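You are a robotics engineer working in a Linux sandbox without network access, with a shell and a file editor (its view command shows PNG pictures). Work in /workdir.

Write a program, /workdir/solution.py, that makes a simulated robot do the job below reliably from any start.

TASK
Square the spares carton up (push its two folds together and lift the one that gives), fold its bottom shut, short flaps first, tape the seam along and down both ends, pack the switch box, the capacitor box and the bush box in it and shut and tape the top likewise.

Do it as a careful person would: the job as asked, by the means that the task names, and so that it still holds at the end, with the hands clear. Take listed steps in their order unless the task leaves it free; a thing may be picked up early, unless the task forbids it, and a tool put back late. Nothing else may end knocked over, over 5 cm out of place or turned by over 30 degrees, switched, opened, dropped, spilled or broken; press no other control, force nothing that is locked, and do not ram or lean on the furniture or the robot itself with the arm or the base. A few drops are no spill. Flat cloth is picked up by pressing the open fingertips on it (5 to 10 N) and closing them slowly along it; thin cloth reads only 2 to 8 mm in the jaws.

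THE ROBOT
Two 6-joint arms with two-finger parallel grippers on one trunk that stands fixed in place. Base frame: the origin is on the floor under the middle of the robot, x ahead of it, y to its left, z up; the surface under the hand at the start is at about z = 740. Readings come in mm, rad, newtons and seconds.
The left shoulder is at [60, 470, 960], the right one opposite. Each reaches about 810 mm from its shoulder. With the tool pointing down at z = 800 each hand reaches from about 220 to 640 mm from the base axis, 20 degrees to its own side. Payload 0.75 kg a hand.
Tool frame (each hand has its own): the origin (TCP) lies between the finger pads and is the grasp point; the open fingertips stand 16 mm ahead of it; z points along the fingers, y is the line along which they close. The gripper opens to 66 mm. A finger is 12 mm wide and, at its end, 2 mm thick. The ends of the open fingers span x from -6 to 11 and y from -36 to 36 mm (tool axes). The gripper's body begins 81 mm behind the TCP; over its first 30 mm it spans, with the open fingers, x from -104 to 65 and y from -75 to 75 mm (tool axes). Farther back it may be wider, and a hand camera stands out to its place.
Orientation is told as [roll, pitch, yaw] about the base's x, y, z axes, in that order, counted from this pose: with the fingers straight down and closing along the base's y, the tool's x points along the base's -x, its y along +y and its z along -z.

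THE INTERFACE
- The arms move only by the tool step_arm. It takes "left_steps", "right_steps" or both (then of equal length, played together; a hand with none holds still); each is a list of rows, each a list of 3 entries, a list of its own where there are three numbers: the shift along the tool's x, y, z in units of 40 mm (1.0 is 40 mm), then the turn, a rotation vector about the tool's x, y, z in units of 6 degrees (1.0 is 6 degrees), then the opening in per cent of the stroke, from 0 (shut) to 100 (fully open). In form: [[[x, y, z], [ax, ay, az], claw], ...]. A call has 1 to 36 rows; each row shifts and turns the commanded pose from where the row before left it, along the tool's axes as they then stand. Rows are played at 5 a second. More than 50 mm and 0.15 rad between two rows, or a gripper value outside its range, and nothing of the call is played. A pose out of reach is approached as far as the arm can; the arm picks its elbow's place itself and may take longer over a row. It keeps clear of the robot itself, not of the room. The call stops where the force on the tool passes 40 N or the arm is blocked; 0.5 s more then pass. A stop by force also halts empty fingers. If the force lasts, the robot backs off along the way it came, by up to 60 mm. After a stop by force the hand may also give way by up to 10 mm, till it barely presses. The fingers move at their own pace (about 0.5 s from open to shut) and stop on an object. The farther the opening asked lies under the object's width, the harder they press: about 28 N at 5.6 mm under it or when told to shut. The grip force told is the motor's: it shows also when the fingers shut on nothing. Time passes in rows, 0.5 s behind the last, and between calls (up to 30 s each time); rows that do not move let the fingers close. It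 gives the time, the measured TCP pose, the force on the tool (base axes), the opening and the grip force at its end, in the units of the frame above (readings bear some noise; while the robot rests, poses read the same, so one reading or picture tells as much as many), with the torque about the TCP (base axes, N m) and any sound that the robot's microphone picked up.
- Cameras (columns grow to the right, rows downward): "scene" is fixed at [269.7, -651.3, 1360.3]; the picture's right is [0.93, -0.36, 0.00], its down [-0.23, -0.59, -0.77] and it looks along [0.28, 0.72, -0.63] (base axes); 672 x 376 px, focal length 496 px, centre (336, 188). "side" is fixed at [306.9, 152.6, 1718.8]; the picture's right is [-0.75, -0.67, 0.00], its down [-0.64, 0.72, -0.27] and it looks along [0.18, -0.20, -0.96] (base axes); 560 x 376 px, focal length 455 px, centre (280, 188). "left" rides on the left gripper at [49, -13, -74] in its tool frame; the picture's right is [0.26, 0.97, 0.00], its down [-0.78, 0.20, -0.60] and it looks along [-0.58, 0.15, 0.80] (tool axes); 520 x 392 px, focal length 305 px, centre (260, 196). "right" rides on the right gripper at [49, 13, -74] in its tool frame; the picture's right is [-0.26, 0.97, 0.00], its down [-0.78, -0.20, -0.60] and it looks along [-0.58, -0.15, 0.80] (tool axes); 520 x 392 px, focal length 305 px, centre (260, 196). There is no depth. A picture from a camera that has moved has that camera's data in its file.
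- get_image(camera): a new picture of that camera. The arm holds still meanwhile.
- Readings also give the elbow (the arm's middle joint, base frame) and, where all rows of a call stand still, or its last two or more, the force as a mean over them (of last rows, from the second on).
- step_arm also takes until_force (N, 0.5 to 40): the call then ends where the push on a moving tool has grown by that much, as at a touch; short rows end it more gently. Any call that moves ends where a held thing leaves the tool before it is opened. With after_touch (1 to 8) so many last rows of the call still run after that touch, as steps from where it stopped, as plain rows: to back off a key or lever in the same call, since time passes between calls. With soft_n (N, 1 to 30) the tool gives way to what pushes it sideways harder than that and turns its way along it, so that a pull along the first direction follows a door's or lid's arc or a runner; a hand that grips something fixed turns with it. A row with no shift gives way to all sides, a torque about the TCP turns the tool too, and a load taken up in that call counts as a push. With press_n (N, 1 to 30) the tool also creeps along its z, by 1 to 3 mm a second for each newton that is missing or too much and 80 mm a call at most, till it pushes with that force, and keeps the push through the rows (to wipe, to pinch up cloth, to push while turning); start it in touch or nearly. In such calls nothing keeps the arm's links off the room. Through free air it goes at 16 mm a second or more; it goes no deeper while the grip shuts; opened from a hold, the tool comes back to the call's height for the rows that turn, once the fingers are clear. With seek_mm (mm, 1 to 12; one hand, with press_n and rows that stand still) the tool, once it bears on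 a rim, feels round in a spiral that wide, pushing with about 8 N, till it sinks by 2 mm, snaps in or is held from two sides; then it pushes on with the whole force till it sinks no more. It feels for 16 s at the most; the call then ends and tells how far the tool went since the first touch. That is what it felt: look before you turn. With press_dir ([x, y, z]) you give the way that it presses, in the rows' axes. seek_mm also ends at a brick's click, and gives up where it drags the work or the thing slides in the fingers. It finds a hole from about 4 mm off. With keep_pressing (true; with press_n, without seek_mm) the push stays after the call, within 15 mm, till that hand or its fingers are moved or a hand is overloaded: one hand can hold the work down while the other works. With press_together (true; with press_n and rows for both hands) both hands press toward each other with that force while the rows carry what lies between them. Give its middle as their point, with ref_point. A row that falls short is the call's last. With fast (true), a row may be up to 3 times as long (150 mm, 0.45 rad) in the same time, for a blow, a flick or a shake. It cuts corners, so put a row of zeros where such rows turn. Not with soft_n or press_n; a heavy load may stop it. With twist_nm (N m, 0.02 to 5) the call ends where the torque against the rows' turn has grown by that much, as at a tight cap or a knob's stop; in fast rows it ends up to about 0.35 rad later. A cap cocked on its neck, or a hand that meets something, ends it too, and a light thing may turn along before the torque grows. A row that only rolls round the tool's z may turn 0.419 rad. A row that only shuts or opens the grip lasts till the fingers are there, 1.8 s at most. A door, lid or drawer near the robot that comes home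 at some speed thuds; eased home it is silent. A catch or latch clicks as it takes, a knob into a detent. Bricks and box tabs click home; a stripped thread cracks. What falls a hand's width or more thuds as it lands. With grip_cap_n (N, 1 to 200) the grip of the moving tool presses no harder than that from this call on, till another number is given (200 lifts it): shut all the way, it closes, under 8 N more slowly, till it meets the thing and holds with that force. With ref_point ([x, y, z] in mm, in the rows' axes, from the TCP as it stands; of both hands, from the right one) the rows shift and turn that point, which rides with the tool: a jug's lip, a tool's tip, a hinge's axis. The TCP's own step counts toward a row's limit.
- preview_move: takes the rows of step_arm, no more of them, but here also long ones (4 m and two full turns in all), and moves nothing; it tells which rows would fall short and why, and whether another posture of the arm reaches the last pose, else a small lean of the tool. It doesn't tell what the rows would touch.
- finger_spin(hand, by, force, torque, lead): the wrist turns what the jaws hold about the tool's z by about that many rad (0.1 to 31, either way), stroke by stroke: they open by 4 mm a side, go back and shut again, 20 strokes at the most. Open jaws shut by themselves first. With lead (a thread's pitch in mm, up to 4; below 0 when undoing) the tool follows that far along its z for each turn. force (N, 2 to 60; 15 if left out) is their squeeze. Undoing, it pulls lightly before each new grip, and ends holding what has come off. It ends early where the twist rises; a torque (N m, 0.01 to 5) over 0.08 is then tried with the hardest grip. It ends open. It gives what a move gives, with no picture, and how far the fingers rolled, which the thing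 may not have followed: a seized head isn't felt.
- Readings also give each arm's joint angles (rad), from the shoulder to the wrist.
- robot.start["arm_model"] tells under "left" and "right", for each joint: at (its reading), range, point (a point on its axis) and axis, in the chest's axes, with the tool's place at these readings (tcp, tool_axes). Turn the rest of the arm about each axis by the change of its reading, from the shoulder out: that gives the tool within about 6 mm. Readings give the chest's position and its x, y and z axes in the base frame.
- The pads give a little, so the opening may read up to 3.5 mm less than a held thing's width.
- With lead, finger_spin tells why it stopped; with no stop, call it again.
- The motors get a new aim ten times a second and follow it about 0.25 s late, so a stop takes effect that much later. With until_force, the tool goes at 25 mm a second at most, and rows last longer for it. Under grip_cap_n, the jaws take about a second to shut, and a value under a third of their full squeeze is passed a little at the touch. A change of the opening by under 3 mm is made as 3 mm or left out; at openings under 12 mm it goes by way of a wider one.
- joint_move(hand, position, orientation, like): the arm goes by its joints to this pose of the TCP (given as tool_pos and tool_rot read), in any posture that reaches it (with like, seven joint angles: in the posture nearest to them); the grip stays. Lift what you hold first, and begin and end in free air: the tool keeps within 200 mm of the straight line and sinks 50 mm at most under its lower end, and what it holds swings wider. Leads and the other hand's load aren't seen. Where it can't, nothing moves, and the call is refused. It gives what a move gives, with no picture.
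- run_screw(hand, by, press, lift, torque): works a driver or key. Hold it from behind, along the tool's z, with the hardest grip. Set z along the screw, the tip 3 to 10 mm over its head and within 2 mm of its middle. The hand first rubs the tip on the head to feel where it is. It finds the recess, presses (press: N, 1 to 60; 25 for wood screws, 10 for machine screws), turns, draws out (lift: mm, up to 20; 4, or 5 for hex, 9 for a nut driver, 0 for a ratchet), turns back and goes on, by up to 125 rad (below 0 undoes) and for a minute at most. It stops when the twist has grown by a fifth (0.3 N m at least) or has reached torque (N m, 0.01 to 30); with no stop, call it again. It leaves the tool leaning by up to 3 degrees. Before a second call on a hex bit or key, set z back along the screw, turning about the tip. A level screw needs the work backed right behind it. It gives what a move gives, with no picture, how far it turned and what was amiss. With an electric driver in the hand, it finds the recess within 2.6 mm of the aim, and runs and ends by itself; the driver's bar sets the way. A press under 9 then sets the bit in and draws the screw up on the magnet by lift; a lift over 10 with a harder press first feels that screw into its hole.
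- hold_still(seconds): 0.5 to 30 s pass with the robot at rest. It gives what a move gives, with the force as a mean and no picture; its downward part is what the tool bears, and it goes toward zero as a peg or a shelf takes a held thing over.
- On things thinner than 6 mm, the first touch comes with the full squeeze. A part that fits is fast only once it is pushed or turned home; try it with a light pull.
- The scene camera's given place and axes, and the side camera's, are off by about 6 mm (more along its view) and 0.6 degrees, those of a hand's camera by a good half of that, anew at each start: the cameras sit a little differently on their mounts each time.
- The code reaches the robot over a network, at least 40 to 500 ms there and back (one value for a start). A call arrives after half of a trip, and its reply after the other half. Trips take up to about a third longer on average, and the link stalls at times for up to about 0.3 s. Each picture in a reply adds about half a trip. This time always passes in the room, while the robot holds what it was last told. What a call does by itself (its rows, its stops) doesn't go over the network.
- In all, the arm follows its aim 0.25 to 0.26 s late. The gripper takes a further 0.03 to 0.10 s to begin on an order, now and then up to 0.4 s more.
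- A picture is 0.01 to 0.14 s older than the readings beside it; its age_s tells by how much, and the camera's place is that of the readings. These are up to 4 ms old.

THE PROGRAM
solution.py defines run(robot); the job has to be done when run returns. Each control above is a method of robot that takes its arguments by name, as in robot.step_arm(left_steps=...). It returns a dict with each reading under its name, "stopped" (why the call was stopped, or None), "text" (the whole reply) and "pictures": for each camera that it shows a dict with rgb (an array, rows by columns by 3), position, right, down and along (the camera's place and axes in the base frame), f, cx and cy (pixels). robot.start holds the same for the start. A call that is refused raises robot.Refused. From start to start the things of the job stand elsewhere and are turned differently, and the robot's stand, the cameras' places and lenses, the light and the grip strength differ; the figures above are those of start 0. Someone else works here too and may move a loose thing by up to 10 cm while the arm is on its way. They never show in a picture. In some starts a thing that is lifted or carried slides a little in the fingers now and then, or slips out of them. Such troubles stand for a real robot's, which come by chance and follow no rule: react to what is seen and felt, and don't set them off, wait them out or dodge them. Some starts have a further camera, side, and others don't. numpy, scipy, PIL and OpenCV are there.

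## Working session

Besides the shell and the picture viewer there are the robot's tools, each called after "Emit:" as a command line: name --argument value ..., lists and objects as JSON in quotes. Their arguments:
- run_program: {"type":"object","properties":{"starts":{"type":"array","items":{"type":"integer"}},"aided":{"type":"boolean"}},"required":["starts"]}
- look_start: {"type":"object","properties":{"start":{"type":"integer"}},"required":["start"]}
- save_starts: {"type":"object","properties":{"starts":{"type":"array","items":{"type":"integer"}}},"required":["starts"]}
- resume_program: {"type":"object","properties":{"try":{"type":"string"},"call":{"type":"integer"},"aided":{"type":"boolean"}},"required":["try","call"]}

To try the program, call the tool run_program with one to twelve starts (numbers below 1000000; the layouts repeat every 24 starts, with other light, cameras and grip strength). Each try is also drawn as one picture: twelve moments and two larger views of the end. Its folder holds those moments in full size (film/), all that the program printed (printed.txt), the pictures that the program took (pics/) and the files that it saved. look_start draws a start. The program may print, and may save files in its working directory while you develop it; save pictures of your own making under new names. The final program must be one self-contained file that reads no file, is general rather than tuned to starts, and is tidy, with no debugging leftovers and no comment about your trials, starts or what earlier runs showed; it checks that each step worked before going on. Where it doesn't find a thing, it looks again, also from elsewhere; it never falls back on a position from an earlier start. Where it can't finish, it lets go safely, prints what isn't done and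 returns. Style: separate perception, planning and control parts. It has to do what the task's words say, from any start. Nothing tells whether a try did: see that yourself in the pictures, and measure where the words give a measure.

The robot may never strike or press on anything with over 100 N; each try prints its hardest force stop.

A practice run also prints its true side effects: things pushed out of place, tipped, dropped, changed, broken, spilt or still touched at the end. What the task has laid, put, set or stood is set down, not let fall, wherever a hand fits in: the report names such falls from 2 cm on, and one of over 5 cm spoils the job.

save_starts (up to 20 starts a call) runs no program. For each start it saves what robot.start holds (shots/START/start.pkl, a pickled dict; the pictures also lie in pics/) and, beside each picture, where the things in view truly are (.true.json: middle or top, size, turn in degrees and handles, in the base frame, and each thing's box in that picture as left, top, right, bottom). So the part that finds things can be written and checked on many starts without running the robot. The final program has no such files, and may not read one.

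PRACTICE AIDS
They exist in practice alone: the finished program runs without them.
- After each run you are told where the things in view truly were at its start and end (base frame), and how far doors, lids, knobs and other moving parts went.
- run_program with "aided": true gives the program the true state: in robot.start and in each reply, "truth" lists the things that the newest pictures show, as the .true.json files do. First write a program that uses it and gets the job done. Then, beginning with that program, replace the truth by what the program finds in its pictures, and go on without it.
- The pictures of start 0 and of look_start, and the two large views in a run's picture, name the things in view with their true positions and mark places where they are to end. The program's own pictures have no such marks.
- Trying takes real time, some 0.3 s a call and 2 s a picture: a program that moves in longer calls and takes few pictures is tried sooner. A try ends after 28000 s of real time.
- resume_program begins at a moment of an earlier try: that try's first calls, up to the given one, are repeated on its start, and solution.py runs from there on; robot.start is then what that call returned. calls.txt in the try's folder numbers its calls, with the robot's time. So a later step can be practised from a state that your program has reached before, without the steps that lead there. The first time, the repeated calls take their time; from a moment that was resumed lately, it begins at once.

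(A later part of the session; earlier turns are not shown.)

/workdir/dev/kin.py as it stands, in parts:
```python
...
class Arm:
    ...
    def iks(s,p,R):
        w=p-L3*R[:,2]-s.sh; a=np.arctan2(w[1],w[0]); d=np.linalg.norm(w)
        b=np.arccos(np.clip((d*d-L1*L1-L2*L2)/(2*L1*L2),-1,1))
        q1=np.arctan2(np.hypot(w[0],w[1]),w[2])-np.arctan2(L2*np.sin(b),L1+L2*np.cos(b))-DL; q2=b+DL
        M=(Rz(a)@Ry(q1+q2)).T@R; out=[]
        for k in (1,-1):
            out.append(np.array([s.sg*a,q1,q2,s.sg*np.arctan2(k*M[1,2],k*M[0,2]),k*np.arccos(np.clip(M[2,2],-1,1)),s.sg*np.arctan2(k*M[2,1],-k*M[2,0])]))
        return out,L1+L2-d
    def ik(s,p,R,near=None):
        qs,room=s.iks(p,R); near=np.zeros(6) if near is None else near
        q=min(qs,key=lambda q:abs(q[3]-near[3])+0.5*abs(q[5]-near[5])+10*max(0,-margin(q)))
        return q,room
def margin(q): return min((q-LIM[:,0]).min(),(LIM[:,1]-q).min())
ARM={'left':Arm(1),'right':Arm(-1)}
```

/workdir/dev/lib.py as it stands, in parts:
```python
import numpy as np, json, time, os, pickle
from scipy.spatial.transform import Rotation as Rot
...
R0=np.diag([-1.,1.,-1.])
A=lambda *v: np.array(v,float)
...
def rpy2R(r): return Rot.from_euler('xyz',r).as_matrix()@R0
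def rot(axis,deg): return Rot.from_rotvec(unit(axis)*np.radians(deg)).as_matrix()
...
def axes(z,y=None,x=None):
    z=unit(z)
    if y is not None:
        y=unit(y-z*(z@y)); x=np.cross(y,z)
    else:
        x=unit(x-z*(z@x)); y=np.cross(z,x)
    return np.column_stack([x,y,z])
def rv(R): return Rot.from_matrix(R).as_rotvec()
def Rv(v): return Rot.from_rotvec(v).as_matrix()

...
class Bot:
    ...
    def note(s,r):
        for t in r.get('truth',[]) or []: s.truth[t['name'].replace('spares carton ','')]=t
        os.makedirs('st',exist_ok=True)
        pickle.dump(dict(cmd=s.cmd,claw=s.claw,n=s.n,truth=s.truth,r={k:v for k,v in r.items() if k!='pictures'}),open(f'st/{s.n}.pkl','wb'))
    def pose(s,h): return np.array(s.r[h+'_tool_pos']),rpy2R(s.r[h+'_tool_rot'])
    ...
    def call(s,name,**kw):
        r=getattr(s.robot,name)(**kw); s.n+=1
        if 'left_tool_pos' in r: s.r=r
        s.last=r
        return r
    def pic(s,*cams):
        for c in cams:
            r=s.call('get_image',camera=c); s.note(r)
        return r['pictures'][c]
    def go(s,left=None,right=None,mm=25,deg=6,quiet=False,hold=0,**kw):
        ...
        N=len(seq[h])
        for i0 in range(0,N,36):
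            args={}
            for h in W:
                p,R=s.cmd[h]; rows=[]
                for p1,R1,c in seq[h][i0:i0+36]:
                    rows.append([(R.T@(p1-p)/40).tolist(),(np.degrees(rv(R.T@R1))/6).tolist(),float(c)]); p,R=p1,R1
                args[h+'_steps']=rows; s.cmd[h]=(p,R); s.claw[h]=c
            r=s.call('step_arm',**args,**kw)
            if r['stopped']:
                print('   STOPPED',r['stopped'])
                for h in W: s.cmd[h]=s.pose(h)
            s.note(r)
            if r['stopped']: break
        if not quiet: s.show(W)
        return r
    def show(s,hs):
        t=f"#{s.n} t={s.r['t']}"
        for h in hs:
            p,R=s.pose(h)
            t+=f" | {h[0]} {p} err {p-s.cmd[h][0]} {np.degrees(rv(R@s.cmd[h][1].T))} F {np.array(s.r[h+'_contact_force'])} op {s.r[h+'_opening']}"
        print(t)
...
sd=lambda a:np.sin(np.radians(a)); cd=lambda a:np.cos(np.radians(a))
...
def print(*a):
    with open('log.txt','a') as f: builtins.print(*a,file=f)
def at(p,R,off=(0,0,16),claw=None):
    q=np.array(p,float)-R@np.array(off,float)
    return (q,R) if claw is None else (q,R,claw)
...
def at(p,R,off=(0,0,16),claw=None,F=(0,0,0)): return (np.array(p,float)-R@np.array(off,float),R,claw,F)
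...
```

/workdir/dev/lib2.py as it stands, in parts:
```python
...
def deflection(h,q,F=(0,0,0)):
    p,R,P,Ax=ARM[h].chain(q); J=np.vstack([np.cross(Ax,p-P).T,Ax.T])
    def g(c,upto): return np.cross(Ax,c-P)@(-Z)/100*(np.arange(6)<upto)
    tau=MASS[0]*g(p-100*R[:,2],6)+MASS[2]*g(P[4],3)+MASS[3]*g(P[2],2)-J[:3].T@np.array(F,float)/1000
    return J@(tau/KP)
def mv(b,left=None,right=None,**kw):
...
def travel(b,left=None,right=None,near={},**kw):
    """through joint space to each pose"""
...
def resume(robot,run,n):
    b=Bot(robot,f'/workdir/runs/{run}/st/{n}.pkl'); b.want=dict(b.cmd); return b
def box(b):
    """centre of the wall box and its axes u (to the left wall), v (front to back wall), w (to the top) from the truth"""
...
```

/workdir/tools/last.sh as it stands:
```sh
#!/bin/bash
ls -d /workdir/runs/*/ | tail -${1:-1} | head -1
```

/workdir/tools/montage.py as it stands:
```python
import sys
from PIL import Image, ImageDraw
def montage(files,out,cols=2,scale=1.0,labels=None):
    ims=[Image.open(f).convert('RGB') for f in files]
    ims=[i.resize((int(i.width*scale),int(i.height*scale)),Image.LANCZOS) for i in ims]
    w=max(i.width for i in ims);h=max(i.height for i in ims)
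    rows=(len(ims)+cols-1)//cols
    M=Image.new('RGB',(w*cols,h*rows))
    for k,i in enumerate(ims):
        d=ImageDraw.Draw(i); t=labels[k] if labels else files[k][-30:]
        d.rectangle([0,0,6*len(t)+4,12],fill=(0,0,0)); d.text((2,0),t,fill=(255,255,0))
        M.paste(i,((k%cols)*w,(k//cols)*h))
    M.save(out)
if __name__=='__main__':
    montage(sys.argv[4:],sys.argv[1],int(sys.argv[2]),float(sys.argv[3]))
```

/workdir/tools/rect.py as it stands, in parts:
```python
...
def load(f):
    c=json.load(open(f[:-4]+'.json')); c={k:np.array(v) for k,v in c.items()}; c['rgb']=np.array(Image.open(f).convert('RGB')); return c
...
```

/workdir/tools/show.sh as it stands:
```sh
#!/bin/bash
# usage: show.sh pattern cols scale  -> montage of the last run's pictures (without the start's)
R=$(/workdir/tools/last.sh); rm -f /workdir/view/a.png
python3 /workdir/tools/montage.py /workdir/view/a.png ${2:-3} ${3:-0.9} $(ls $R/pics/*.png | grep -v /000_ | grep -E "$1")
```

View /workdir/view/a.png

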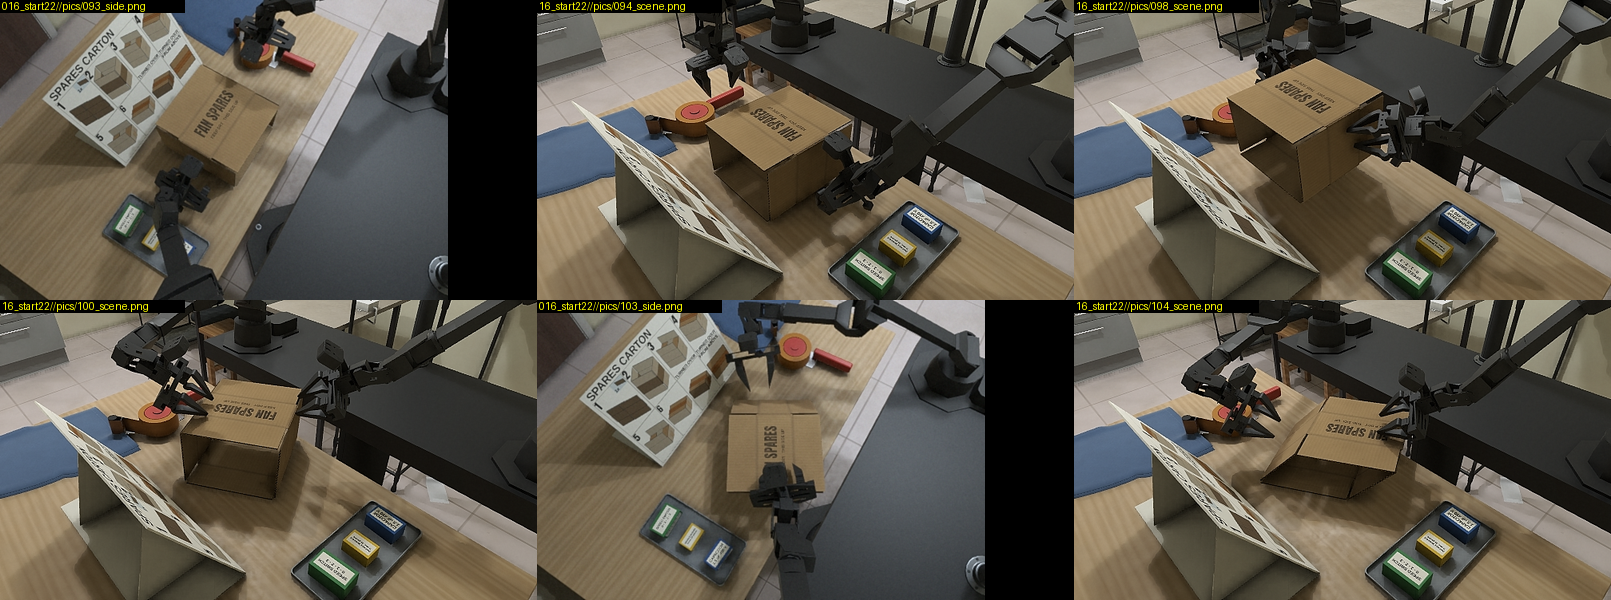

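```bash
cd /workdir; cat > tools/dry.py <<'EOF'
"""dry run of solution.py with a perfect fake robot: dry.py run call"""
import sys,os,pickle,numpy as np
sys.path[:0]=['/workdir/dev','/workdir']
from lib2 import *
import builtins
from scipy.spatial.transform import Rotation as Rot
d=pickle.load(open(f'/workdir/runs/{sys.argv[1]}/st/{sys.argv[2]}.pkl','rb'))
class Fake:
    def __init__(s):
        s.start=dict(d['r']); s.r=dict(s.start); s.cmd=dict(d['cmd']); s.worst={}
        s.r['truth']=[dict(t) for t in d['truth'].values()]
    def get_image(s,camera): return dict(pictures={camera:None},truth=s.r['truth'])
    def hold_still(s,**k): return s.r
    def step_arm(s,**k):
        r=dict(s.r)
        for h in ('left','right'):
            if h+'_steps' not in k: continue
            p,R=s.cmd[h]; q=np.array(r[h+'_joint angles'])[[0,1,3,4,5,6]]
            for t,w,c in k[h+'_steps']:
                p=p+R@np.array(t)*40; R=R@Rv(np.radians(np.array(w)*6)); q1,room=ARM[h].ik(p,R,q)
                if np.abs(q1-q).max()>0.45: print('   JUMP',h,q,q1)
                q=q1
            s.cmd[h]=(p,R); e=deflection(h,q)
            r[h+'_tool_pos']=p+e[:3]; r[h+'_tool_rot']=Rot.from_matrix(Rv(e[3:])@R@R0).as_euler('xyz'); r[h+'_joint angles']=np.insert(q,2,0)
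        r['stopped']=None; s.r=r; return r
os.makedirs('/tmp/dry',exist_ok=True); os.chdir('/tmp/dry'); open('log.txt','w').close()
import solution; solution.run(Fake())
import re
for l in open('log.txt'):
    if re.search('UNREACH|JUMP|BRANCH|^Q',l): builtins.print(l.rstrip()[:200])
    elif l[0]=='#': builtins.print(l.split()[0],end=' ')
EOF
cat >> dev/lib2.py <<'EOF'
def path(L): return {h:[x[h] for x in L] for h in L[0]}
def squeeze(c,u,a,gap,F=0,t=55,claw=80):
    g=rot(u,a)@Z
    return {h:at(c+s*u*(112+gap),axes(-s*u*sd(t)-g*cd(t),x=-g),claw=claw,F=-s*u*F) for h,s in (('left',1),('right',-1))}
def carry(b,c0,yaw0,a0,c1,yaw1,a1,top,t=55,F=7):
    U=lambda y:rot(Z,y)@Y
    b.travel(**squeeze(c0+60*Z,U(yaw0),a0,40,t=t))
    b.mv(**path([squeeze(c0,U(yaw0),a0,25,t=t),squeeze(c0,U(yaw0),a0,0,F,t)]),mm=12,hold=1)
    up=lambda c:A(c[0],c[1],top)
    L=[squeeze(up(c0)*(1-k)+k*up(c1),U(yaw0+(yaw1-yaw0)*k),a0+(a1-a0)*k,0,F,t) for k in np.linspace(0,1,7)]
    b.mv(**path(L),mm=18,deg=5)
    b.mv(**squeeze(c1,U(yaw1),a1,0,F,t),mm=8,hold=1); print('Q',b.q('left'),b.q('right'))
    b.mv(**path([squeeze(c1,U(yaw1),a1,25,t=t),squeeze(c1+40*Z,U(yaw1),a1,35,t=t)]),mm=12)
def look(b):
    b.pic('side','scene'); c,C=box(b); yaw=np.degrees(np.arctan2(-C[0,0],C[1,0])); print('   box',c,'yaw',round(yaw,1),'w',C[:,2]*100); return c,C,yaw
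EOF
cat > solution.py <<'EOF'
import sys; sys.path.insert(0,'/workdir/dev')
from lib2 import *
def run(robot):
    b=resume(robot,'011_start22',65)
    c,C,yaw=look(b)
    carry(b,c+5*Z,yaw,-65,A(410,-60,862),0,25,900)
    c,C,yaw=look(b)
    carry(b,A(c[0],c[1],865),yaw,-15,A(410,-90,862),45,-15,885,t=45)
    c,C,yaw=look(b)
EOF
python3 tools/dry.py 011_start22 65
```

```text
#68 #69 #70 #71 Q [ 0.6  0.6  1.6 -1.9 -1.1  1.6] [ 0.3  0.5  1.8 -2.  -1.2  1.4]
#72 #75 #76    JUMP left [ 0.9  0.4  1.9  0.9  0.1 -1.3] [ 0.9  0.3  1.9  0.1  0.1 -0.5]
   JUMP left [ 0.9  0.3  1.9  0.1  0.1 -0.5] [ 1.   0.3  1.9 -0.8  0.1  0.5]
#77 #78 Q [ 1.2  0.5  1.8 -1.2  0.5  1.3] [ 0.4  0.8  1.1  0.8  1.5 -2.4]
#79 
```

Emit:
resume_program --try "011_start22" --call 65 --aided true

```text
start 22: the program ran to its end; ended at 243 s after 16 calls; force stops 0; side effects: spares carton right is still touched; picture: runs/017_start22/film.png
truly, at the start (base frame, mm): spares carton middle [452.0, 30.0, 742.0], turned -90.0 degrees; switch box middle [537.0, 285.0, 762.0], turned -87.0 degrees; spares carton inside top [410.0, 30.0, 818.0], turned -90.0 degrees; capacitor box middle [367.0, 285.0, 761.0], turned -93.0 degrees; bush box middle [452.0, 285.0, 759.0], turned -90.0 degrees; spares tray middle [452.0, 285.0, 746.0], turned -90.0 degrees; spares carton back bottom flap middle [366.0, -120.0, 751.0], turned to 0.0 degrees (shut 90.0, open 0.0); spares carton front bottom flap middle [366.0, 30.0, 742.0], turned to 0.0 degrees (shut 90.0, open 0.0); spares carton left bottom flap middle [370.0, 65.0, 748.0], turned to 0.0 degrees (shut 90.0, open 0.0); spares carton back wall middle [452.0, -120.0, 751.0], turned to 178.0 degrees (shut 90.0, open 0.0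); spares carton left wall middle [452.0, 65.0, 748.0], turned to 2.0 degrees (shut 90.0, open 0.0); spares carton back top flap middle [539.0, -120.0, 751.0], turned to 0.0 degrees (shut 90.0, open 0.0); spares carton front top flap middle [539.0, 30.0, 742.0], turned to 0.0 degrees (shut 90.0, open 0.0); spares carton left top flap middle [535.0, 65.0, 748.0], turned to 0.0 degrees (shut 90.0, open 0.0); leaflet middle [742.0, -45.0, 873.0], turned -90.0 degrees; red tape gun middle [472.0, -375.0, 769.0], turned 0.0 degrees
truly, at the end (base frame, mm): spares carton middle [426.0, -113.0, 742.0], turned -67.0 degrees; switch box middle [537.0, 285.0, 762.0], turned -87.0 degrees; capacitor box middle [367.0, 285.0, 761.0], turned -93.0 degrees; bush box middle [452.0, 285.0, 759.0], turned -90.0 degrees; spares carton right wall middle [464.0, -204.0, 818.0], turned to 100.4 degrees (shut 90.0, open 0.0); spares carton left wall middle [377.0, 2.0, 817.0], turned to 100.4 degrees (shut 90.0, open 0.0); spares carton right top flap middle [540.0, -171.0, 818.0], turned to 0.2 degrees (shut 90.0, open 0.0); spares carton left top flap middle [453.0, 34.0, 817.0], turned to -0.2 degrees (shut 90.0, open 0.0); spares carton right bottom flap middle [388.0, -236.0, 818.0], turned to 0.1 degrees (shut 90.0, open 0.0); spares carton left bottom flap middle [301.0, -30.0, 817.0], turned to 0.0 degrees (shut 90.0, open 0.0); spares carton back wall middle [415.0, -88.0, 893.0], turned to 79.6 degrees (shut 90.0, open 0.0); spares carton back top flap middle [495.0, -55.0, 893.0], turned to 0.1 degrees (shut 90.0, open 0.0); spares carton back bottom flap middle [336.0, -122.0, 893.0], turned to 0.0 degrees (shut 90.0, open 0.0); spares carton front top flap middle [505.0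, -80.0, 742.0], turned to 0.8 degrees (shut 90.0, open 0.0); spares carton front bottom flap middle [346.0, -147.0, 742.0], turned to 1.0 degrees (shut 90.0, open 0.0); red tape gun middle [472.0, -384.0, 770.0], turned 3.0 degrees
truly, parts that move: spares carton back bottom flap turns from 90 (shut) to 0 (open) degrees: 0 at the start, 0 to 0 on the way, 0 at the end; spares carton front bottom flap turns from 90 (shut) to 0 (open) degrees: 0 at the start, 0 to 1.2 on the way, 1 at the end; spares carton left bottom flap turns from 90 (shut) to 0 (open) degrees: 0 at the start, 0 to 0 on the way, 0 at the end; spares carton back wall turns from 90 (shut) to 0 (open) degrees: 178 at the start, 50.9 to 178 on the way, 79.6 at the end; spares carton left wall turns from 90 (shut) to 0 (open) degrees: 2 at the start, 2 to 129.1 on the way, 100.4 at the end; spares carton back top flap turns from 90 (shut) to 0 (open) degrees: 0 at the start, 0 to 0.1 on the way, 0.1 at the end; spares carton front top flap turns from 90 (shut) to 0 (open) degrees: 0 at the start, 0 to 1 on the way, 0.8 at the end; spares carton left top flap turns from 90 (shut) to 0 (open) degrees: 0 at the start, -0.2 to 0 on the way, -0.2 at the end
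```

```bash
cd /workdir; R=$(tools/last.sh); cat $R/log.txt | cut -c1-220; tools/show.sh "scene" 3 0.8
```

```text
   box [461.7 -58.3 818.3] yaw -0.8 w [100.   -1.5  -0.4]
#68 |l [459 109 881] e[ 3  2 -6] F[ 2 -1 -2] |r [ 455 -220  890] e[4 4 2] F[0 1 1] || [462, -62, 742] y-91 t0 w92.8 B[1 0 0 -0] T[1 0 -0 0]
#69 |l [460  74 832] e[5 7 4] F[-4 14  3] |r [ 462 -195  830] e[ 11 -12   2] F[ -2 -12   5] || [473, -62, 742] y-90 t0 w90.2 B[1 0 0 -0] T[1 0 -0 0]
#70 |l [404  55 913] e[-10 -10   5] F[-5  3  0] |r [ 411 -173  912] e[-3 12  3] F[-4 -2  1] || [434, -74, 783] y-79 t22 w121.6 B[1 0 0 0] T[1 0 -0 0]
#71 |l [406  54 879] e[ -8 -11   9] F[0 2 1] |r [ 413 -172  877] e[-1 13  7] F[ 1 -1  2] || [442, -77, 781] y-83 t21 w125.1 B[1 0 0 0] T[1 0 -0 0]
Q [ 0.6  0.7  1.6 -1.9 -1.1  1.6] [ 0.3  0.5  1.8 -2.  -1.2  1.4]
#72 |l [414  98 905] e[ 0 -2 -6] F[ 3 -2 -2] |r [ 415 -217  904] e[ 1  3 -7] F[ 0  1 -2] || [445, -88, 742] y-83 t0 w93.2 B[1 0 0 0] T[1 0 -0 0]
   box [444.8 -84.7 818.6] yaw 7.5 w [99.1 13.   0. ]
#75 |l [424  79 931] e[ 3  2 -5] F[ 3 -2  0] |r [ 466 -244  929] e[ 3  3 -7] F[2 2 0] || [446, -88, 742] y-82 t0 w92.8 B[1 0 0 0] T[1 0 -0 0]
#76 |l [427  43 875] e[ 1  6 -1] F[-4 12  0] |r [ 464 -211  877] e[ 6 -4  1] F[ -2 -10   2] || [445, -87, 742] y-82 t0 w92.5 B[1 0 0 0] T[1 0 -0 0]
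#77 |l [385  24 891] e[64 29 -5] F[ 3 -2 -2] |r [ 472 -189  898] e[-23 -10   2] F[-3 -2  0] || [426, -109, 782] y-69 t21 w123.6 B[1 0 0 0] T[1 0 -0 0]
#78 |l [385  23 882] e[65 28  9] F[-1  1  2] |r [ 473 -185  880] e[-22  -6   7] F[0 0 2] || [426, -110, 784] y-68 t23 w129.1 B[1 0 0 0] T[1 0 -0 0]
Q [ 0.9  0.4  1.9  0.2  0.  -0.6] [ 0.3  0.6  1.6  1.   1.1 -2.3]
#79 |l [377  34 869] e[ 81  14 -44] F[ 3 -2 -2] |r [ 480 -208  876] e[-40  -4 -37] F[2 0 0] || [426, -113, 742] y-67 t0 w100.4 B[1 0 0 0] T[1 0 -0 0]
   box [ 420.7 -100.8  817.5] yaw 22.9 w [92.1 39.  -0. ]
```

View /workdir/view/a.png

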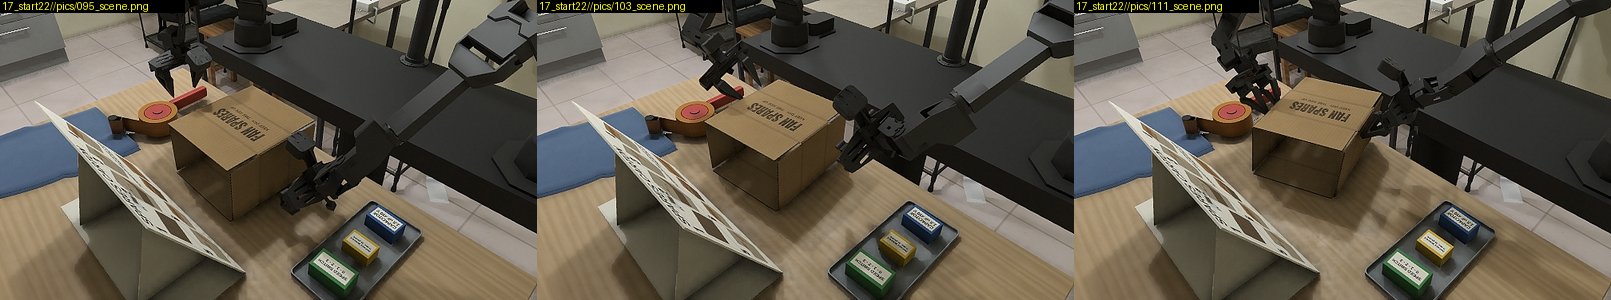

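```bash
cd /workdir; cat >> dev/lib2.py <<'EOF'
def pinch(c,C,claw,back=0,lean=30,dv=-10):
    """both hands on the short bottom flaps; C = (u,v,w)"""
    u,v,w=C.T; z=w*cd(lean)-v*sd(lean)
    return {h:(c+s*u*108.5-w*95+v*dv-z*back,axes(z,y=u),claw) for h,s in (('left',1),('right',-1))}
EOF
cat > solution.py <<'EOF'
import sys; sys.path.insert(0,'/workdir/dev')
from lib2 import *
def run(robot):
    b=resume(robot,'011_start22',65)
    c,C,yaw=look(b)
    C=rot(Z,yaw)@np.column_stack([Y,Z,X]); c[2]=815
    L=35
    o=pinch(c,C,70,70,L)
    b.mv(**{h:(b.pose(h)[0]+A(0,0,70),b.pose(h)[1]) for h in o})
    b.travel(**o)
    b.mv(**pinch(c,C,70,0,L),mm=15,hold=1)
    b.mv(**pinch(c,C,0,0,L),hold=3); print(b.r['left_opening'],b.r['right_opening'])
    c1=A(410,-60,890)
    W=[pinch(c+50*Z,C,0,0,L)]
    for k in np.linspace(0,1,7)[1:]:
        W.append(pinch((c+50*Z)*(1-k)+k*c1+25*Z*np.sin(np.pi*k),rot(Z,yaw*(1-k))@rot(Y,90*k)@np.column_stack([Y,Z,X]),0,0,L))
    b.mv(**path(W),mm=20,deg=5); print('Q',b.q('left'),b.q('right')); look(b)
    C1=rot(Y,90)@np.column_stack([Y,Z,X])
    c2=A(400,-90,885)
    b.mv(**path([pinch(c1+(c2-c1)*k,rot(Z,45*k)@C1,0,0,L) for k in np.linspace(0,1,6)[1:]]),mm=20,deg=5); print('Q',b.q('left'),b.q('right')); look(b)
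    C2=rot(Z,45)@C1; c2[2]=862
    b.mv(**pinch(c2,C2,0,0,L),mm=8,hold=1)
    b.mv(**pinch(c2,C2,70,0,L),hold=2)
    b.mv(**pinch(c2+60*Z,C2,70,0,L))
    c,C,yaw=look(b)
EOF
python3 tools/dry.py 011_start22 65
```

```text
#68 #69 #70 #71    UNREACH left [384.6  48.9 987.5] -9 [0.8 1.  0.2 0.3 2.2 1. ]
   UNREACH left [400.   48.5 985. ] -42 [0.7 1.1 0.2 0.5 2.3 1. ]
   JUMP right [ 0.8  0.3  1.5  3.1 -1.4 -2.4] [0.7 0.3 1.4 0.1 1.5 0.7]
#72 Q [0.7 1.1 0.2 0.5 2.3 1. ] [0.6 0.7 0.8 0.4 2.1 0.7]
   UNREACH left [381.1  39.6 984. ] -22 [0.8 1.1 0.2 0.6 2.2 1.2]
   UNREACH left [363.   28.1 983. ] -2 [0.8 1.1 0.2 0.6 2.1 1.4]
   UNREACH right [ 415.1 -174.7  984. ] 12 [0.6 0.9 0.6 0.3 2.2 0.6]
   UNREACH right [ 430.  -178.3  983. ] -3 [0.6 1.1 0.2 0.3 2.5 0.4]
   UNREACH right [ 444.3 -179.2  982. ] -17 [0.6 1.1 0.2 0.1 2.5 0.2]
   UNREACH right [ 457.7 -177.7  981. ] -30 [0.6 1.1 0.2 0.  2.5 0. ]
   UNREACH right [ 469.7 -173.8  980. ] -40 [ 0.7  1.1  0.2 -0.1  2.5 -0.2]
#75 Q [0.9 0.6 1.  0.6 1.5 1.6] [ 0.7  1.1  0.2 -0.1  2.5 -0.2]
   UNREACH right [ 469.7 -173.8  957. ] -34 [ 0.7  1.1  0.2 -0.1  2.4 -0.2]
#78    UNREACH right [ 469.7 -173.8  957. ] -34 [ 0.7  1.1  0.2 -0.1  2.4 -0.2]
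#79    UNREACH right [ 469.7 -173.8 1017. ] -51 [ 0.7  1.   0.2 -0.1  2.5 -0.2]
#80 
```

```bash
cd /workdir; cat > solution.py <<'EOF'
import sys; sys.path.insert(0,'/workdir/dev')
from lib2 import *
def run(robot):
    b=resume(robot,'011_start22',65)
    c,C,yaw=look(b)
    C0=np.column_stack([Y,Z,X]); C=rot(Z,yaw)@C0; c[2]=815
    P=lambda c,C,claw,back=0:pinch(c,C,claw,back,12,30)
    b.mv(**{h:(b.pose(h)[0]+A(0,0,70),b.pose(h)[1]) for h in ('left','right')})
    b.travel(**P(c+60*Z,C,70,60))
    b.mv(**path([P(c,C,70,55),P(c,C,70)]),mm=15,hold=1); b.pic('scene')
    b.mv(**P(c,C,0),hold=3); print(b.r['left_opening'],b.r['right_opening'])
    c1=A(365,-20,875)
    W=[P(c+40*Z,C,0)]
    for k in np.linspace(0,1,7)[1:]:
        W.append(P((c+40*Z)*(1-k)+k*c1+25*Z*np.sin(np.pi*k),rot(Z,yaw*(1-k))@rot(Y,90*k)@C0,0))
    b.mv(**path(W),mm=20,deg=5); print('Q',b.q('left'),b.q('right')); look(b)
    C1=rot(Y,90)@C0; c1[2]=862
    b.mv(**P(c1,C1,0),mm=8,hold=1)
    b.mv(**P(c1,C1,70),hold=2)
    P=lambda c,C,claw,back=0:pinch(c,C,claw,back,-15,-10)
    b.mv(**P(c1,C1,70),hold=1)
    b.mv(**P(c1,C1,0),hold=3)
    c1[2]=880; c2=A(400,-90,880)
    b.mv(**path([P(c1+(c2-c1)*k,rot(Z,45*k)@C1,0) for k in np.linspace(0,1,6)]),mm=20,deg=5); print('Q',b.q('left'),b.q('right')); look(b)
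    C2=rot(Z,45)@C1; c2[2]=862
    b.mv(**P(c2,C2,0),mm=8,hold=1)
    b.mv(**P(c2,C2,70),hold=2)
    b.mv(**P(c2,C2,70,60))
    c,C,yaw=look(b)
EOF
python3 tools/dry.py 011_start22 65
```

```text
#68 #69 #70 #72    UNREACH left [385.7  82.2 983.7] 59 [ 0.9  0.5  1.1  3.1 -1.5 -2.3]
   UNREACH right [ 385.3 -134.8  983.7] 95 [ 0.8  0.4  1.3  3.1 -1.4 -2.3]
   JUMP left [ 0.9  0.5  1.1  3.1 -1.5 -2.3] [0.9 0.5 1.  0.  1.6 0.9]
   JUMP right [ 0.8  0.3  1.3  3.1 -1.4 -2.3] [0.8 0.4 1.2 0.  1.5 0.8]
#73 Q [0.8 0.7 0.8 0.2 1.8 0.8] [0.7 0.5 1.1 0.1 1.7 0.7]
#76 #77 #78 #79    UNREACH left [316.2 -20.3 975. ] -2 [ 1.2  1.   0.2 -0.3  2.   1.9]
#80 Q [ 1.2  1.   0.2 -0.3  2.   1.9] [ 0.6  0.3  1.4  0.1  1.1 -0.2]
#83 #84    UNREACH left [ 305.2  -31.3 1015. ] -22 [ 1.2  1.   0.2 -0.3  2.1  1.9]
#85 
```

```bash
cd /workdir; tail -8 runs/017_start22/calls.txt | cut -c1-300; python3 - <<'EOF'
import pickle
for n in (77,79):
    d=pickle.load(open(f'/workdir/runs/017_start22/st/{n}.pkl','rb')); print(d['r']['text'][:1500]); print({k:v for k,v in d['r'].items() if k not in('text','truth') and not k.startswith(('left','right','chest'))})
EOF
```

```text
74 227.4 s get_image
75 234.5 s step_arm
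76 237.4 s step_arm
77 239.5 s step_arm
78 241.0 s step_arm
79 242.4 s step_arm
80 242.6 s get_image
81 242.9 s get_image
t: 239.5
left_tool_pos: [384.9, 24.5, 890.8]
left_tool_rot: [0.346, -0.75, -1.441]
left_contact_force: [2.6, -1.7, -1.7]
left_wrist_torque: [0.09, 0.07, 0.03]
left_opening: 53.0
left_grasp_force: 0.0
left_joint angles: [0.935, 0.396, 0.0, 1.841, 0.162, 0.096, -0.525]
left_elbow: [161.0, 333.0, 1214.1]
left hand out of reach, approached as far as the arm can: row 7 (row 7: the arm can't take that pose from this posture; short by 5.0 mm and 0.035 rad)
right_tool_pos: [471.7, -188.8, 898.4]
right_tool_rot: [-0.368, -0.761, 2.25]
right_contact_force: [-3.3, -2.0, -0.5]
right_wrist_torque: [-0.02, -0.01, -0.09]
right_opening: 53.0
right_grasp_force: 0.0
right_joint angles: [0.302, 0.522, 0.0, 1.6, 0.948, 1.117, -2.283]
right_elbow: [252.0, -409.9, 1189.8]
left joints allow a turn about the tool's z of: [2.793, -3.665]
right joints allow a turn about the tool's z of: [5.236, -0.698]
chest position: [-0.1, 0.0, 959.9]
chest axes: [[1.0, 0.0, 0.0], [0.0, 1.0, 0.0], [0.0, 0.0, 1.0]]
{'stopped': None, 't': 239.5}
t: 242.4
left_tool_pos: [376.8, 34.3, 868.8]
left_tool_rot: [0.359, -0.738, -1.457]
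left_contact_force: [2.6, -1.8, -1.7]
left_wrist_torque: [0.04, 0.03, -0.04]
left_opening: 53.0
left_grasp_force: 0.1
left_joint angles: [0.941, 0.412, 0.0, 1.908, 0.293, 0.017, -0.668]
left_elbow: [163.2, 329.1, 1211.1]
left hand out of reach, approached as far as the arm can: row 3 (row 3: the arm can't take that pose from this posture; short by 4.0 mm and 0.0 rad)
right_tool_pos: [479.9, -207.9, 875.9]
right_tool_rot: [-0.366, -0.752, 2.243]
right_contact_force: [2.4, -0.1, 0.1]
right_wrist_torque: [0.03, 0.03, -0.07]
right_opening: 53.0
right_grasp_force: 0.0
right_joint angles: [0.26, 0.565, 0.0, 1.606, 0.949, 1.11, -2.347]
right_elbow: [264.0, -415.9, 1181.1]
left joints allow a turn about the tool's z of: [2.793, -6.283]
right joints allow a turn about the tool's z of: [5.411, -0.698]
chest position: [-0.1, 0.0, 959.9]
chest axes: [[1.0, 0.0, 0.0], [0.0, 1.0, 0.0], [0.0, 0.0, 1.0]]
{'stopped': None, 't': 242.4}
```

```bash
cd /workdir
python3 - <<'EOF'
import re
s=open('/workdir/dev/lib.py').read()
s=s.replace("""            r=s.call('step_arm',**args,**kw)
""","""            r=s.call('step_arm',**args,**kw)
            m=re.search(r'out of reach[^\\n]*?row (\\d+)[^\\n]*',r.get('text',''))
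            if m:
                print('   SHORT',m.group(0),'of',len(rows))
                for h in W: s.cmd[h]=seq[h][i0+int(m.group(1))-1][:2]
                s.note(r); break
""").replace("import numpy as np, json,","import re, numpy as np, json,")
open('/workdir/dev/lib.py','w').write(s)
s=open('/workdir/tools/dry.py').read()
s=s.replace("    def hold_still","""    def joint_move(s,hand,position,orientation,like):
        s.cmd[hand]=(np.array(position),rpy2R(orientation)); s.r=dict(s.r); s.r[hand+'_joint angles']=like
        return s.step_arm(**{hand+'_steps':[]})
    def hold_still""").replace("                q=q1\n","                if abs(q1[4])<0.2: print('   JUMP singular',h,q1)\n                q=q1\n")
open('/workdir/tools/dry.py','w').write(s)
EOF
cat >> dev/lib2.py <<'EOF'
def track(h,poses,q):
    """joint angles along a path of poses, and its least margin"""
    m=9; Q=[]
    for i,w in enumerate(poses):
        a=poses[max(0,i-1)]
        for k in (0.25,0.5,0.75,1):
            qs,room=ARM[h].iks(a[0]+(w[0]-a[0])*k,a[1]@Rv(rv(a[1].T@w[1])*k))
            q1=qs[0 if q[4]>0 else 1]
            if np.abs(q1-q).max()>3: m=-1
            q=q1; m=min(m,margin(q),abs(q[4])-0.15,room/50)
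        Q.append(q)
    return Q,m
def jump(b,h,poses):
    """joint move to the first pose, in the posture that suits the whole path"""
    poses=poses if isinstance(poses,list) else [poses]; p,R=poses[0][:2]
    opts=[(q,track(h,poses,q)[1]) for q in ARM[h].iks(p,R)[0]]
    q,m=max(opts,key=lambda o:min(o[1],0.15)-0.01*np.abs(o[0]-b.q(h)).sum())
    d=deflection(h,q); p1,R1=p-d[:3],Rv(-d[3:])@R
    t=b.r['t']
    r=b.call('joint_move',hand=h,position=p1.tolist(),orientation=Rot.from_matrix(R1@R0).as_euler('xyz').tolist(),like=np.insert(q,2,0).tolist())
    b.cmd[h]=(p1,R1); b.want[h]=(p,R); b.note(r); print('Q jump',h,q,'margin',round(m,2),'took',round(r['t']-t,1),r['stopped']); b.show([h])
Bot.jump=jump
def pinch(c,C,claw,back=0,lean=30,dv=-10,dw=95):
    u,v,w=C.T; z=w*cd(lean)-v*sd(lean)
    return {h:(c+s*u*108.5-w*dw+v*dv-z*back,axes(z,y=u),claw) for h,s in (('left',1),('right',-1))}
EOF
cat > solution.py <<'EOF'
import sys; sys.path.insert(0,'/workdir/dev')
from lib2 import *
def run(robot):
    b=resume(robot,'011_start22',65)
    c,C,yaw=look(b)
    C0=np.column_stack([Y,Z,X]); C=rot(Z,yaw)@C0; c[2]=815
    P=lambda c,C,claw,back=0:pinch(c,C,claw,back,12,30,90)
    b.mv(**{h:(b.pose(h)[0]+A(0,0,110),b.pose(h)[1],70) for h in ('left','right')})
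    c1=A(370,-20,875)
    W=[P(c+40*Z,C,0)]
    for k in np.linspace(0,1,7)[1:]:
        W.append(P((c+40*Z)*(1-k)+k*c1+25*Z*np.sin(np.pi*k),rot(Z,yaw*(1-k))@rot(Y,90*k)@C0,0))
    W0=[P(c+100*Z,C,70,60),P(c,C,70,60),P(c,C,70)]
    for h in ('left','right'): b.jump(h,path(W0+W)[h])
    b.mv(**path(W0[1:]),mm=15,hold=1); b.pic('scene')
    b.mv(**P(c,C,0),hold=3); print(b.r['left_opening'],b.r['right_opening'])
    b.mv(**path(W),mm=20,deg=5); print('Q',b.q('left'),b.q('right')); look(b)
    C1=rot(Y,90)@C0; c1[2]=862
    b.mv(**P(c1,C1,0),mm=8,hold=1)
    b.mv(**P(c1,C1,70),hold=2)
    P=lambda c,C,claw,back=0:pinch(c,C,claw,back,3,0,90)
    b.mv(**P(c1,C1,70),hold=1)
    b.mv(**P(c1,C1,0),hold=3)
    c1[2]=878; c2=A(395,-85,878)
    b.mv(**path([P(c1+(c2-c1)*k,rot(Z,45*k)@C1,0) for k in np.linspace(0,1,6)]),mm=20,deg=5); print('Q',b.q('left'),b.q('right')); look(b)
    C2=rot(Z,45)@C1; c2[2]=862
    b.mv(**P(c2,C2,0),mm=8,hold=1)
    b.mv(**P(c2,C2,70),hold=2)
    b.mv(**P(c2,C2,70,55))
    c,C,yaw=look(b)
EOF
python3 tools/dry.py 011_start22 65
```

```text
#68 Q jump left [ 1.4  0.5  1.8 -1.5  1.3  2.3] margin 0.43 took 0.0 None
#69 Q jump right [ 1.4  0.2  2.2 -1.6  1.3  2.5] margin 0.26 took 0.0 None
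#70 #71 #73 #74 Q [0.8 0.7 0.8 0.2 1.8 0.8] [0.7 0.6 1.1 0.1 1.7 0.7]
#77 #78 #79 #80 #81 Q [1.1 0.7 0.8 0.1 1.6 1.8] [ 0.6  0.6  0.9 -0.   1.6 -0.1]
#84 #85 #86 
```

Emit:
resume_program --try "011_start22" --call 65 --aided true

```text
start 22: the program ran to its end; ended at 244 s after 23 calls; force stops 0; side effects: none; picture: runs/018_start22/film.png
truly, at the start (base frame, mm): spares carton middle [452.0, 30.0, 742.0], turned -90.0 degrees; switch box middle [537.0, 285.0, 762.0], turned -87.0 degrees; spares carton inside top [410.0, 30.0, 818.0], turned -90.0 degrees; capacitor box middle [367.0, 285.0, 761.0], turned -93.0 degrees; bush box middle [452.0, 285.0, 759.0], turned -90.0 degrees; spares tray middle [452.0, 285.0, 746.0], turned -90.0 degrees; spares carton back bottom flap middle [366.0, -120.0, 751.0], turned to 0.0 degrees (shut 90.0, open 0.0); spares carton front bottom flap middle [366.0, 30.0, 742.0], turned to 0.0 degrees (shut 90.0, open 0.0); spares carton left bottom flap middle [370.0, 65.0, 748.0], turned to 0.0 degrees (shut 90.0, open 0.0); spares carton back wall middle [452.0, -120.0, 751.0], turned to 178.0 degrees (shut 90.0, open 0.0); spares carton left wall middle [452.0, 65.0, 748.0], turned to 2.0 degrees (shut 90.0, open 0.0); spares carton back top flap middle [539.0, -120.0, 751.0], turned to 0.0 degrees (shut 90.0, open 0.0); spares carton front top flap middle [539.0, 30.0, 742.0], turned to 0.0 degrees (shut 90.0, open 0.0); spares carton left top flap middle [535.0, 65.0, 748.0], turned to 0.0 degrees (shut 90.0, open 0.0); leaflet middle [742.0, -45.0, 873.0], turned -90.0 degrees; red tape gun middle [472.0, -375.0, 769.0], turned 0.0 degrees
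truly, at the end (base frame, mm): spares carton middle [343.0, -143.0, 864.0], turned -47.0 degrees; switch box middle [537.0, 285.0, 762.0], turned -87.0 degrees; spares carton inside top [399.0, -91.0, 906.0], turned -47.0 degrees; capacitor box middle [367.0, 285.0, 761.0], turned -93.0 degrees; bush box middle [452.0, 285.0, 759.0], turned -90.0 degrees; spares carton right bottom flap middle [476.0, -173.0, 946.0], turned to 1.2 degrees (shut 90.0, open 0.0); spares carton left bottom flap middle [323.0, -10.0, 946.0], turned to -1.3 degrees (shut 90.0, open 0.0); spares carton back bottom flap middle [457.0, -40.0, 950.0], turned to 0.0 degrees (shut 90.0, open 0.0); spares carton right wall middle [476.0, -173.0, 864.0], turned to 88.7 degrees (shut 90.0, open 0.0); spares carton front bottom flap middle [343.0, -143.0, 950.0], turned to 1.1 degrees (shut 90.0, open 0.0); spares carton left wall middle [323.0, -10.0, 864.0], turned to 88.7 degrees (shut 90.0, open 0.0); spares carton back wall middle [457.0, -40.0, 864.0], turned to 91.3 degrees (shut 90.0, open 0.0); spares carton right top flap middle [476.0, -173.0, 782.0], turned to 0.2 degrees (shut 90.0, open 0.0); spares carton left top flap middle [323.0, -10.0, 782.0], turned to -0.2 degrees (shut 90.0, open 0.0); spares carton back top flap middle [457.0, -41.0, 778.0], turned to 0.3 degrees (shut 90.0, open 0.0); spares carton front top flap middle [344.0, -142.0, 778.0], turned to 3.2 degrees (shut 90.0, open 0.0)
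truly, parts that move: spares carton back bottom flap turns from 90 (shut) to 0 (open) degrees: 0 at the start, 0 to 0 on the way, 0 at the end; spares carton front bottom flap turns from 90 (shut) to 0 (open) degrees: 0 at the start, 0 to 1.2 on the way, 1.1 at the end; spares carton left bottom flap turns from 90 (shut) to 0 (open) degrees: 0 at the start, -1.8 to 1.4 on the way, -1.3 at the end; spares carton back wall turns from 90 (shut) to 0 (open) degrees: 178 at the start, 87.2 to 178 on the way, 91.3 at the end; spares carton left wall turns from 90 (shut) to 0 (open) degrees: 2 at the start, 2 to 92.8 on the way, 88.7 at the end; spares carton back top flap turns from 90 (shut) to 0 (open) degrees: 0 at the start, 0 to 0.3 on the way, 0.3 at the end; spares carton front top flap turns from 90 (shut) to 0 (open) degrees: 0 at the start, 0 to 17.6 on the way, 3.2 at the end; spares carton left top flap turns from 90 (shut) to 0 (open) degrees: 0 at the start, -0.2 to 0 on the way, -0.2 at the end
```

```bash
cd /workdir; R=$(tools/last.sh); cat $R/log.txt | cut -c1-220; tools/show.sh "scene" 3 0.8
```

```text
   box [461.7 -58.3 818.3] yaw -0.8 w [100.   -1.5  -0.4]
#68 |l [448 102 865] e[ -2   3 -11] F[-1  0 -2] |r [ 456 -296  979] e[  2   1 -11] F[ 0  0 -2] || [462, -62, 742] y-91 t0 w92.8 B[1 0 0 -0] T[1 0 -0 0]
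Q jump left [ 1.4  0.5  1.8 -1.5  1.3  2.3] margin 0.43 took 3.8 None
#69 |l [316  52 953] e[ 2  0 -4] F[ 1 -3 -2] || [462, -62, 742] y-91 t0 w92.8 B[1 0 0 -0] T[1 0 -0 0]
Q jump right [ 1.4  0.2  2.2 -1.6  1.3  2.5] margin 0.26 took 3.5 None
#70 |r [ 313 -165  955] e[ 2 -1 -2] F[ 1  2 -2] || [462, -62, 742] y-91 t0 w92.8 B[1 0 0 -0] T[1 0 -0 0]
#71 |l [372  52 848] e[-2  0  3] F[0 3 2] |r [ 368 -165  847] e[-2  0  2] F[-1 -2  2] || [462, -62, 742] y-91 t0 w92.8 B[1 0 0 -0] T[1 0 -0 0]
#73 |l [382  62 848] e[ 8 10  3] F[-1  6  2] |r [ 376 -177  847] e[  6 -11   2] F[-2 -7  4] || [471, -62, 742] y-91 t0 w90.4 B[1 0 1 2] T[1 0 -0 0]
2.4 2.4
#74 |l [406  93 975] e[ 6  5 10] F[-2  4  4] |r [ 400 -132  967] e[ 0 -3  2] F[-4 -4 -1] || [300, -28, 865] y-92 t86 w91.7 B[1 0 1 1] T[13 0 -0 0]
Q [0.8 0.7 0.8 0.1 1.7 0.8] [0.7 0.6 1.1 0.1 1.7 0.7]
   box [376.8 -28.  871. ] yaw -1.1 w [  7.7  -4.7 -99.6]
#77 |l [409  93 970] e[ 9  4 18] F[ 5 -2 14] |r [ 403 -132  959] e[ 3 -4  7] F[ 0 -4  3] || [299, -30, 863] y-92 t88 w92.5 B[1 0 -0 2] T[18 0 -0 0]
#78 |l [403  89 959] e[3 1 7] F[1 0 2] |r [ 402 -129  956] e[ 2 -1  4] F[-1  0  0] || [301, -25, 864] y-92 t90 w92.0 B[1 0 -0 1] T[3 0 -0 0]
#79 |l [371  88 947] e[ 1  0 -5] F[ 4 -5  0] |r [ 372 -128  946] e[ 2  1 -6] F[3 4 0] || [301, -25, 864] y-92 t90 w92.0 B[1 0 -0 1] T[3 0 -0 0]
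#80 |l [373  92 946] e[ 3  3 -6] F[ 1  0 -1] |r [ 372 -132  946] e[ 2 -3 -6] F[ 0 -1  1] || [302, -26, 864] y-92 t90 w92.0 B[1 0 0 4] T[3 0 -0 0]
#81 |l [318  -6 970] e[-1  3  2] F[-4  7 -2] |r [ 473 -166  970] e[ 1 -4  2] F[-3 -5 -1] || [342, -142, 890] y-47 t92 w91.2 B[1 0 -2 2] T[3 0 -0 0]
Q [1.1 0.7 0.8 0.1 1.6 1.8] [ 0.6  0.6  0.9 -0.   1.6 -0.1]
   box [398. -89. 888.] yaw 43.2 w [  -2.    -1.9 -100. ]
#84 |l [319  -7 956] e[0 1 4] F[0 0 1] |r [ 475 -166  958] e[ 4 -4  6] F[ 0 -2  2] || [345, -143, 877] y-47 t92 w91.0 B[1 0 -2 2] T[3 0 -0 0]
#85 |l [319  -8 956] e[1 1 4] F[-2  5 -1] |r [ 474 -163  956] e[ 3 -1  4] F[0 0 2] || [343, -143, 864] y-47 t90 w88.7 B[1 0 -1 1] T[3 0 -0 0]
#86 |l [ 318   -7 1011] e[-2  0  4] F[-4  6 -1] |r [ 474 -162 1009] e[ 0 -3  2] F[-5 -4 -2] || [343, -143, 864] y-47 t90 w88.7 B[1 0 -1 1] T[3 0 -0 0]
   box [399.8 -91.7 864. ] yaw 42.8 w [   0.    0. -100.]
```

View /workdir/view/a.png

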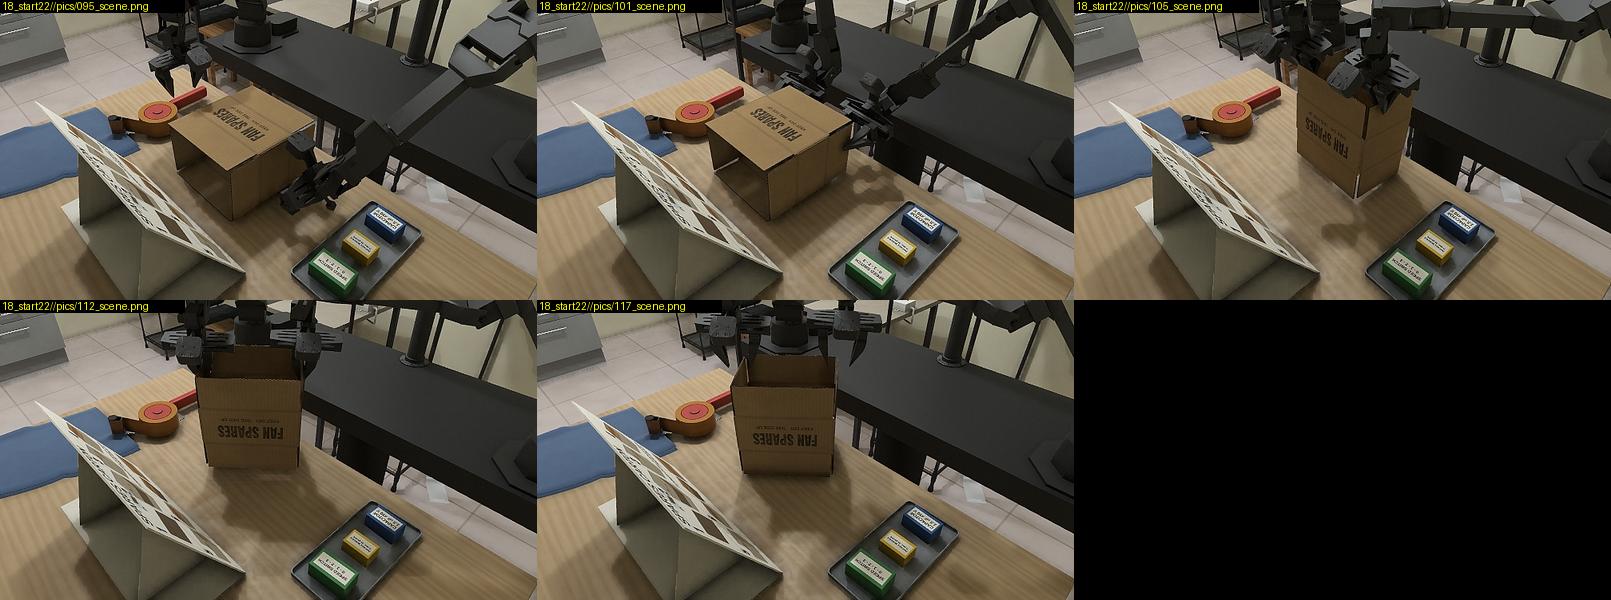

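```bash
cd /workdir; cat > solution.py <<'EOF'
import sys; sys.path.insert(0,'/workdir/dev')
from lib2 import *
def run(robot):
    b=resume(robot,'018_start22',88)
    c,C=box(b); u,v,w=C.T; top=A(c[0],c[1],912)
    S={'left':1,'right':-1}
    def short(a,r=52,claw=35):
        return {h:at(top-4*Z+s*u*(108.5-r*sd(a))+Z*r*cd(a),axes(-s*u*sd(30)-Z*cd(30),x=s*u),claw=claw) for h,s in S.items()}
    b.mv(**{h:(b.pose(h)[0]+35*s*u,b.pose(h)[1],35) for h,s in S.items()})
    W=[short(-25,85)]+[short(a) for a in range(-25,140,20)]
    for h in S: b.jump(h,path(W)[h])
    b.mv(**path(W[1:7]),mm=12,hold=1); b.pic('scene')
    b.mv(**path(W[7:]),mm=12,hold=1); b.pic('scene')
    b.mv(**path([short(100),short(30,90)]),mm=15,hold=1); look(b)
    def long(a,r=55,claw=0):
        return {'left':at(top+u*45+v*(73.5-r*sd(a))+Z*r*cd(a),axes(-u*sd(45)-Z*cd(45)-0.3*v,x=u),claw=claw),
                'right':at(top-u*45-v*(73.5-r*sd(a))+Z*r*cd(a),axes(u*sd(25)-Z*cd(25)+0.4*v,x=-u),claw=claw)}
    W=[long(-20,100)]+[long(a) for a in (-25,0,20,40,60,75,88)]
    b.mv(**path([short(0,105)]+W[:1]))
    b.mv(**path(W[1:]),mm=12,hold=1); look(b)
    b.mv(**path([long(40,70),long(20,100)]),mm=12,hold=1); look(b)
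EOF
python3 tools/dry.py 018_start22 88
```

```text
Traceback (most recent call last):
  File "/workdir/tools/dry.py", line 31, in <module>
    import solution; solution.run(Fake())
                     ~~~~~~~~~~~~^^^^^^^^
  File "/workdir/solution.py", line 4, in run
    b=resume(robot,'018_start22',88)
  File "/workdir/dev/lib2.py", line 38, in resume
    b=Bot(robot,f'/workdir/runs/{run}/st/{n}.pkl'); b.want=dict(b.cmd); return b
  File "/workdir/dev/lib.py", line 51, in __init__
    s.cmd={h:s.pose(h) for h in ('left','right')}
             ~~~~~~^^^
  File "/workdir/dev/lib.py", line 63, in pose
    def pose(s,h): return np.array(s.r[h+'_tool_pos']),rpy2R(s.r[h+'_tool_rot'])
                                   ~~~^^^^^^^^^^^^^^^
KeyError: 'left_tool_pos'
```

```bash
cd /workdir; cat >> dev/lib2.py <<'EOF'
def last_pose(run,n):
    while 'left_tool_pos' not in (r:=pickle.load(open(f'/workdir/runs/{run}/st/{n}.pkl','rb'))['r']): n-=1
    return r
def resume(robot,run,n):
    class Wrap:
        start={**last_pose(run,n),**{k:v for k,v in robot.start.items() if k!='pictures'}}
        def __getattr__(s,k): return getattr(robot,k)
    b=Bot(Wrap(),f'/workdir/runs/{run}/st/{n}.pkl'); b.want=dict(b.cmd); b.last=b.r; return b
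EOF
sed -i "s/s.start=dict(d\['r'\]);/s.start={**last_pose(sys.argv[1],int(sys.argv[2])),**d['r']};/" tools/dry.py; python3 tools/dry.py 018_start22 88
```

```text
#89 Q jump left [ 1.2  0.2  1.6 -0.2  0.8  0.4] margin 0.5 took 0.0 None
#90 Q jump right [ 0.4  0.8  0.7  0.5  1.9 -1.9] margin 0.34 took 0.0 None
#91 #92 #94 #96 #99 #100 #103 
```

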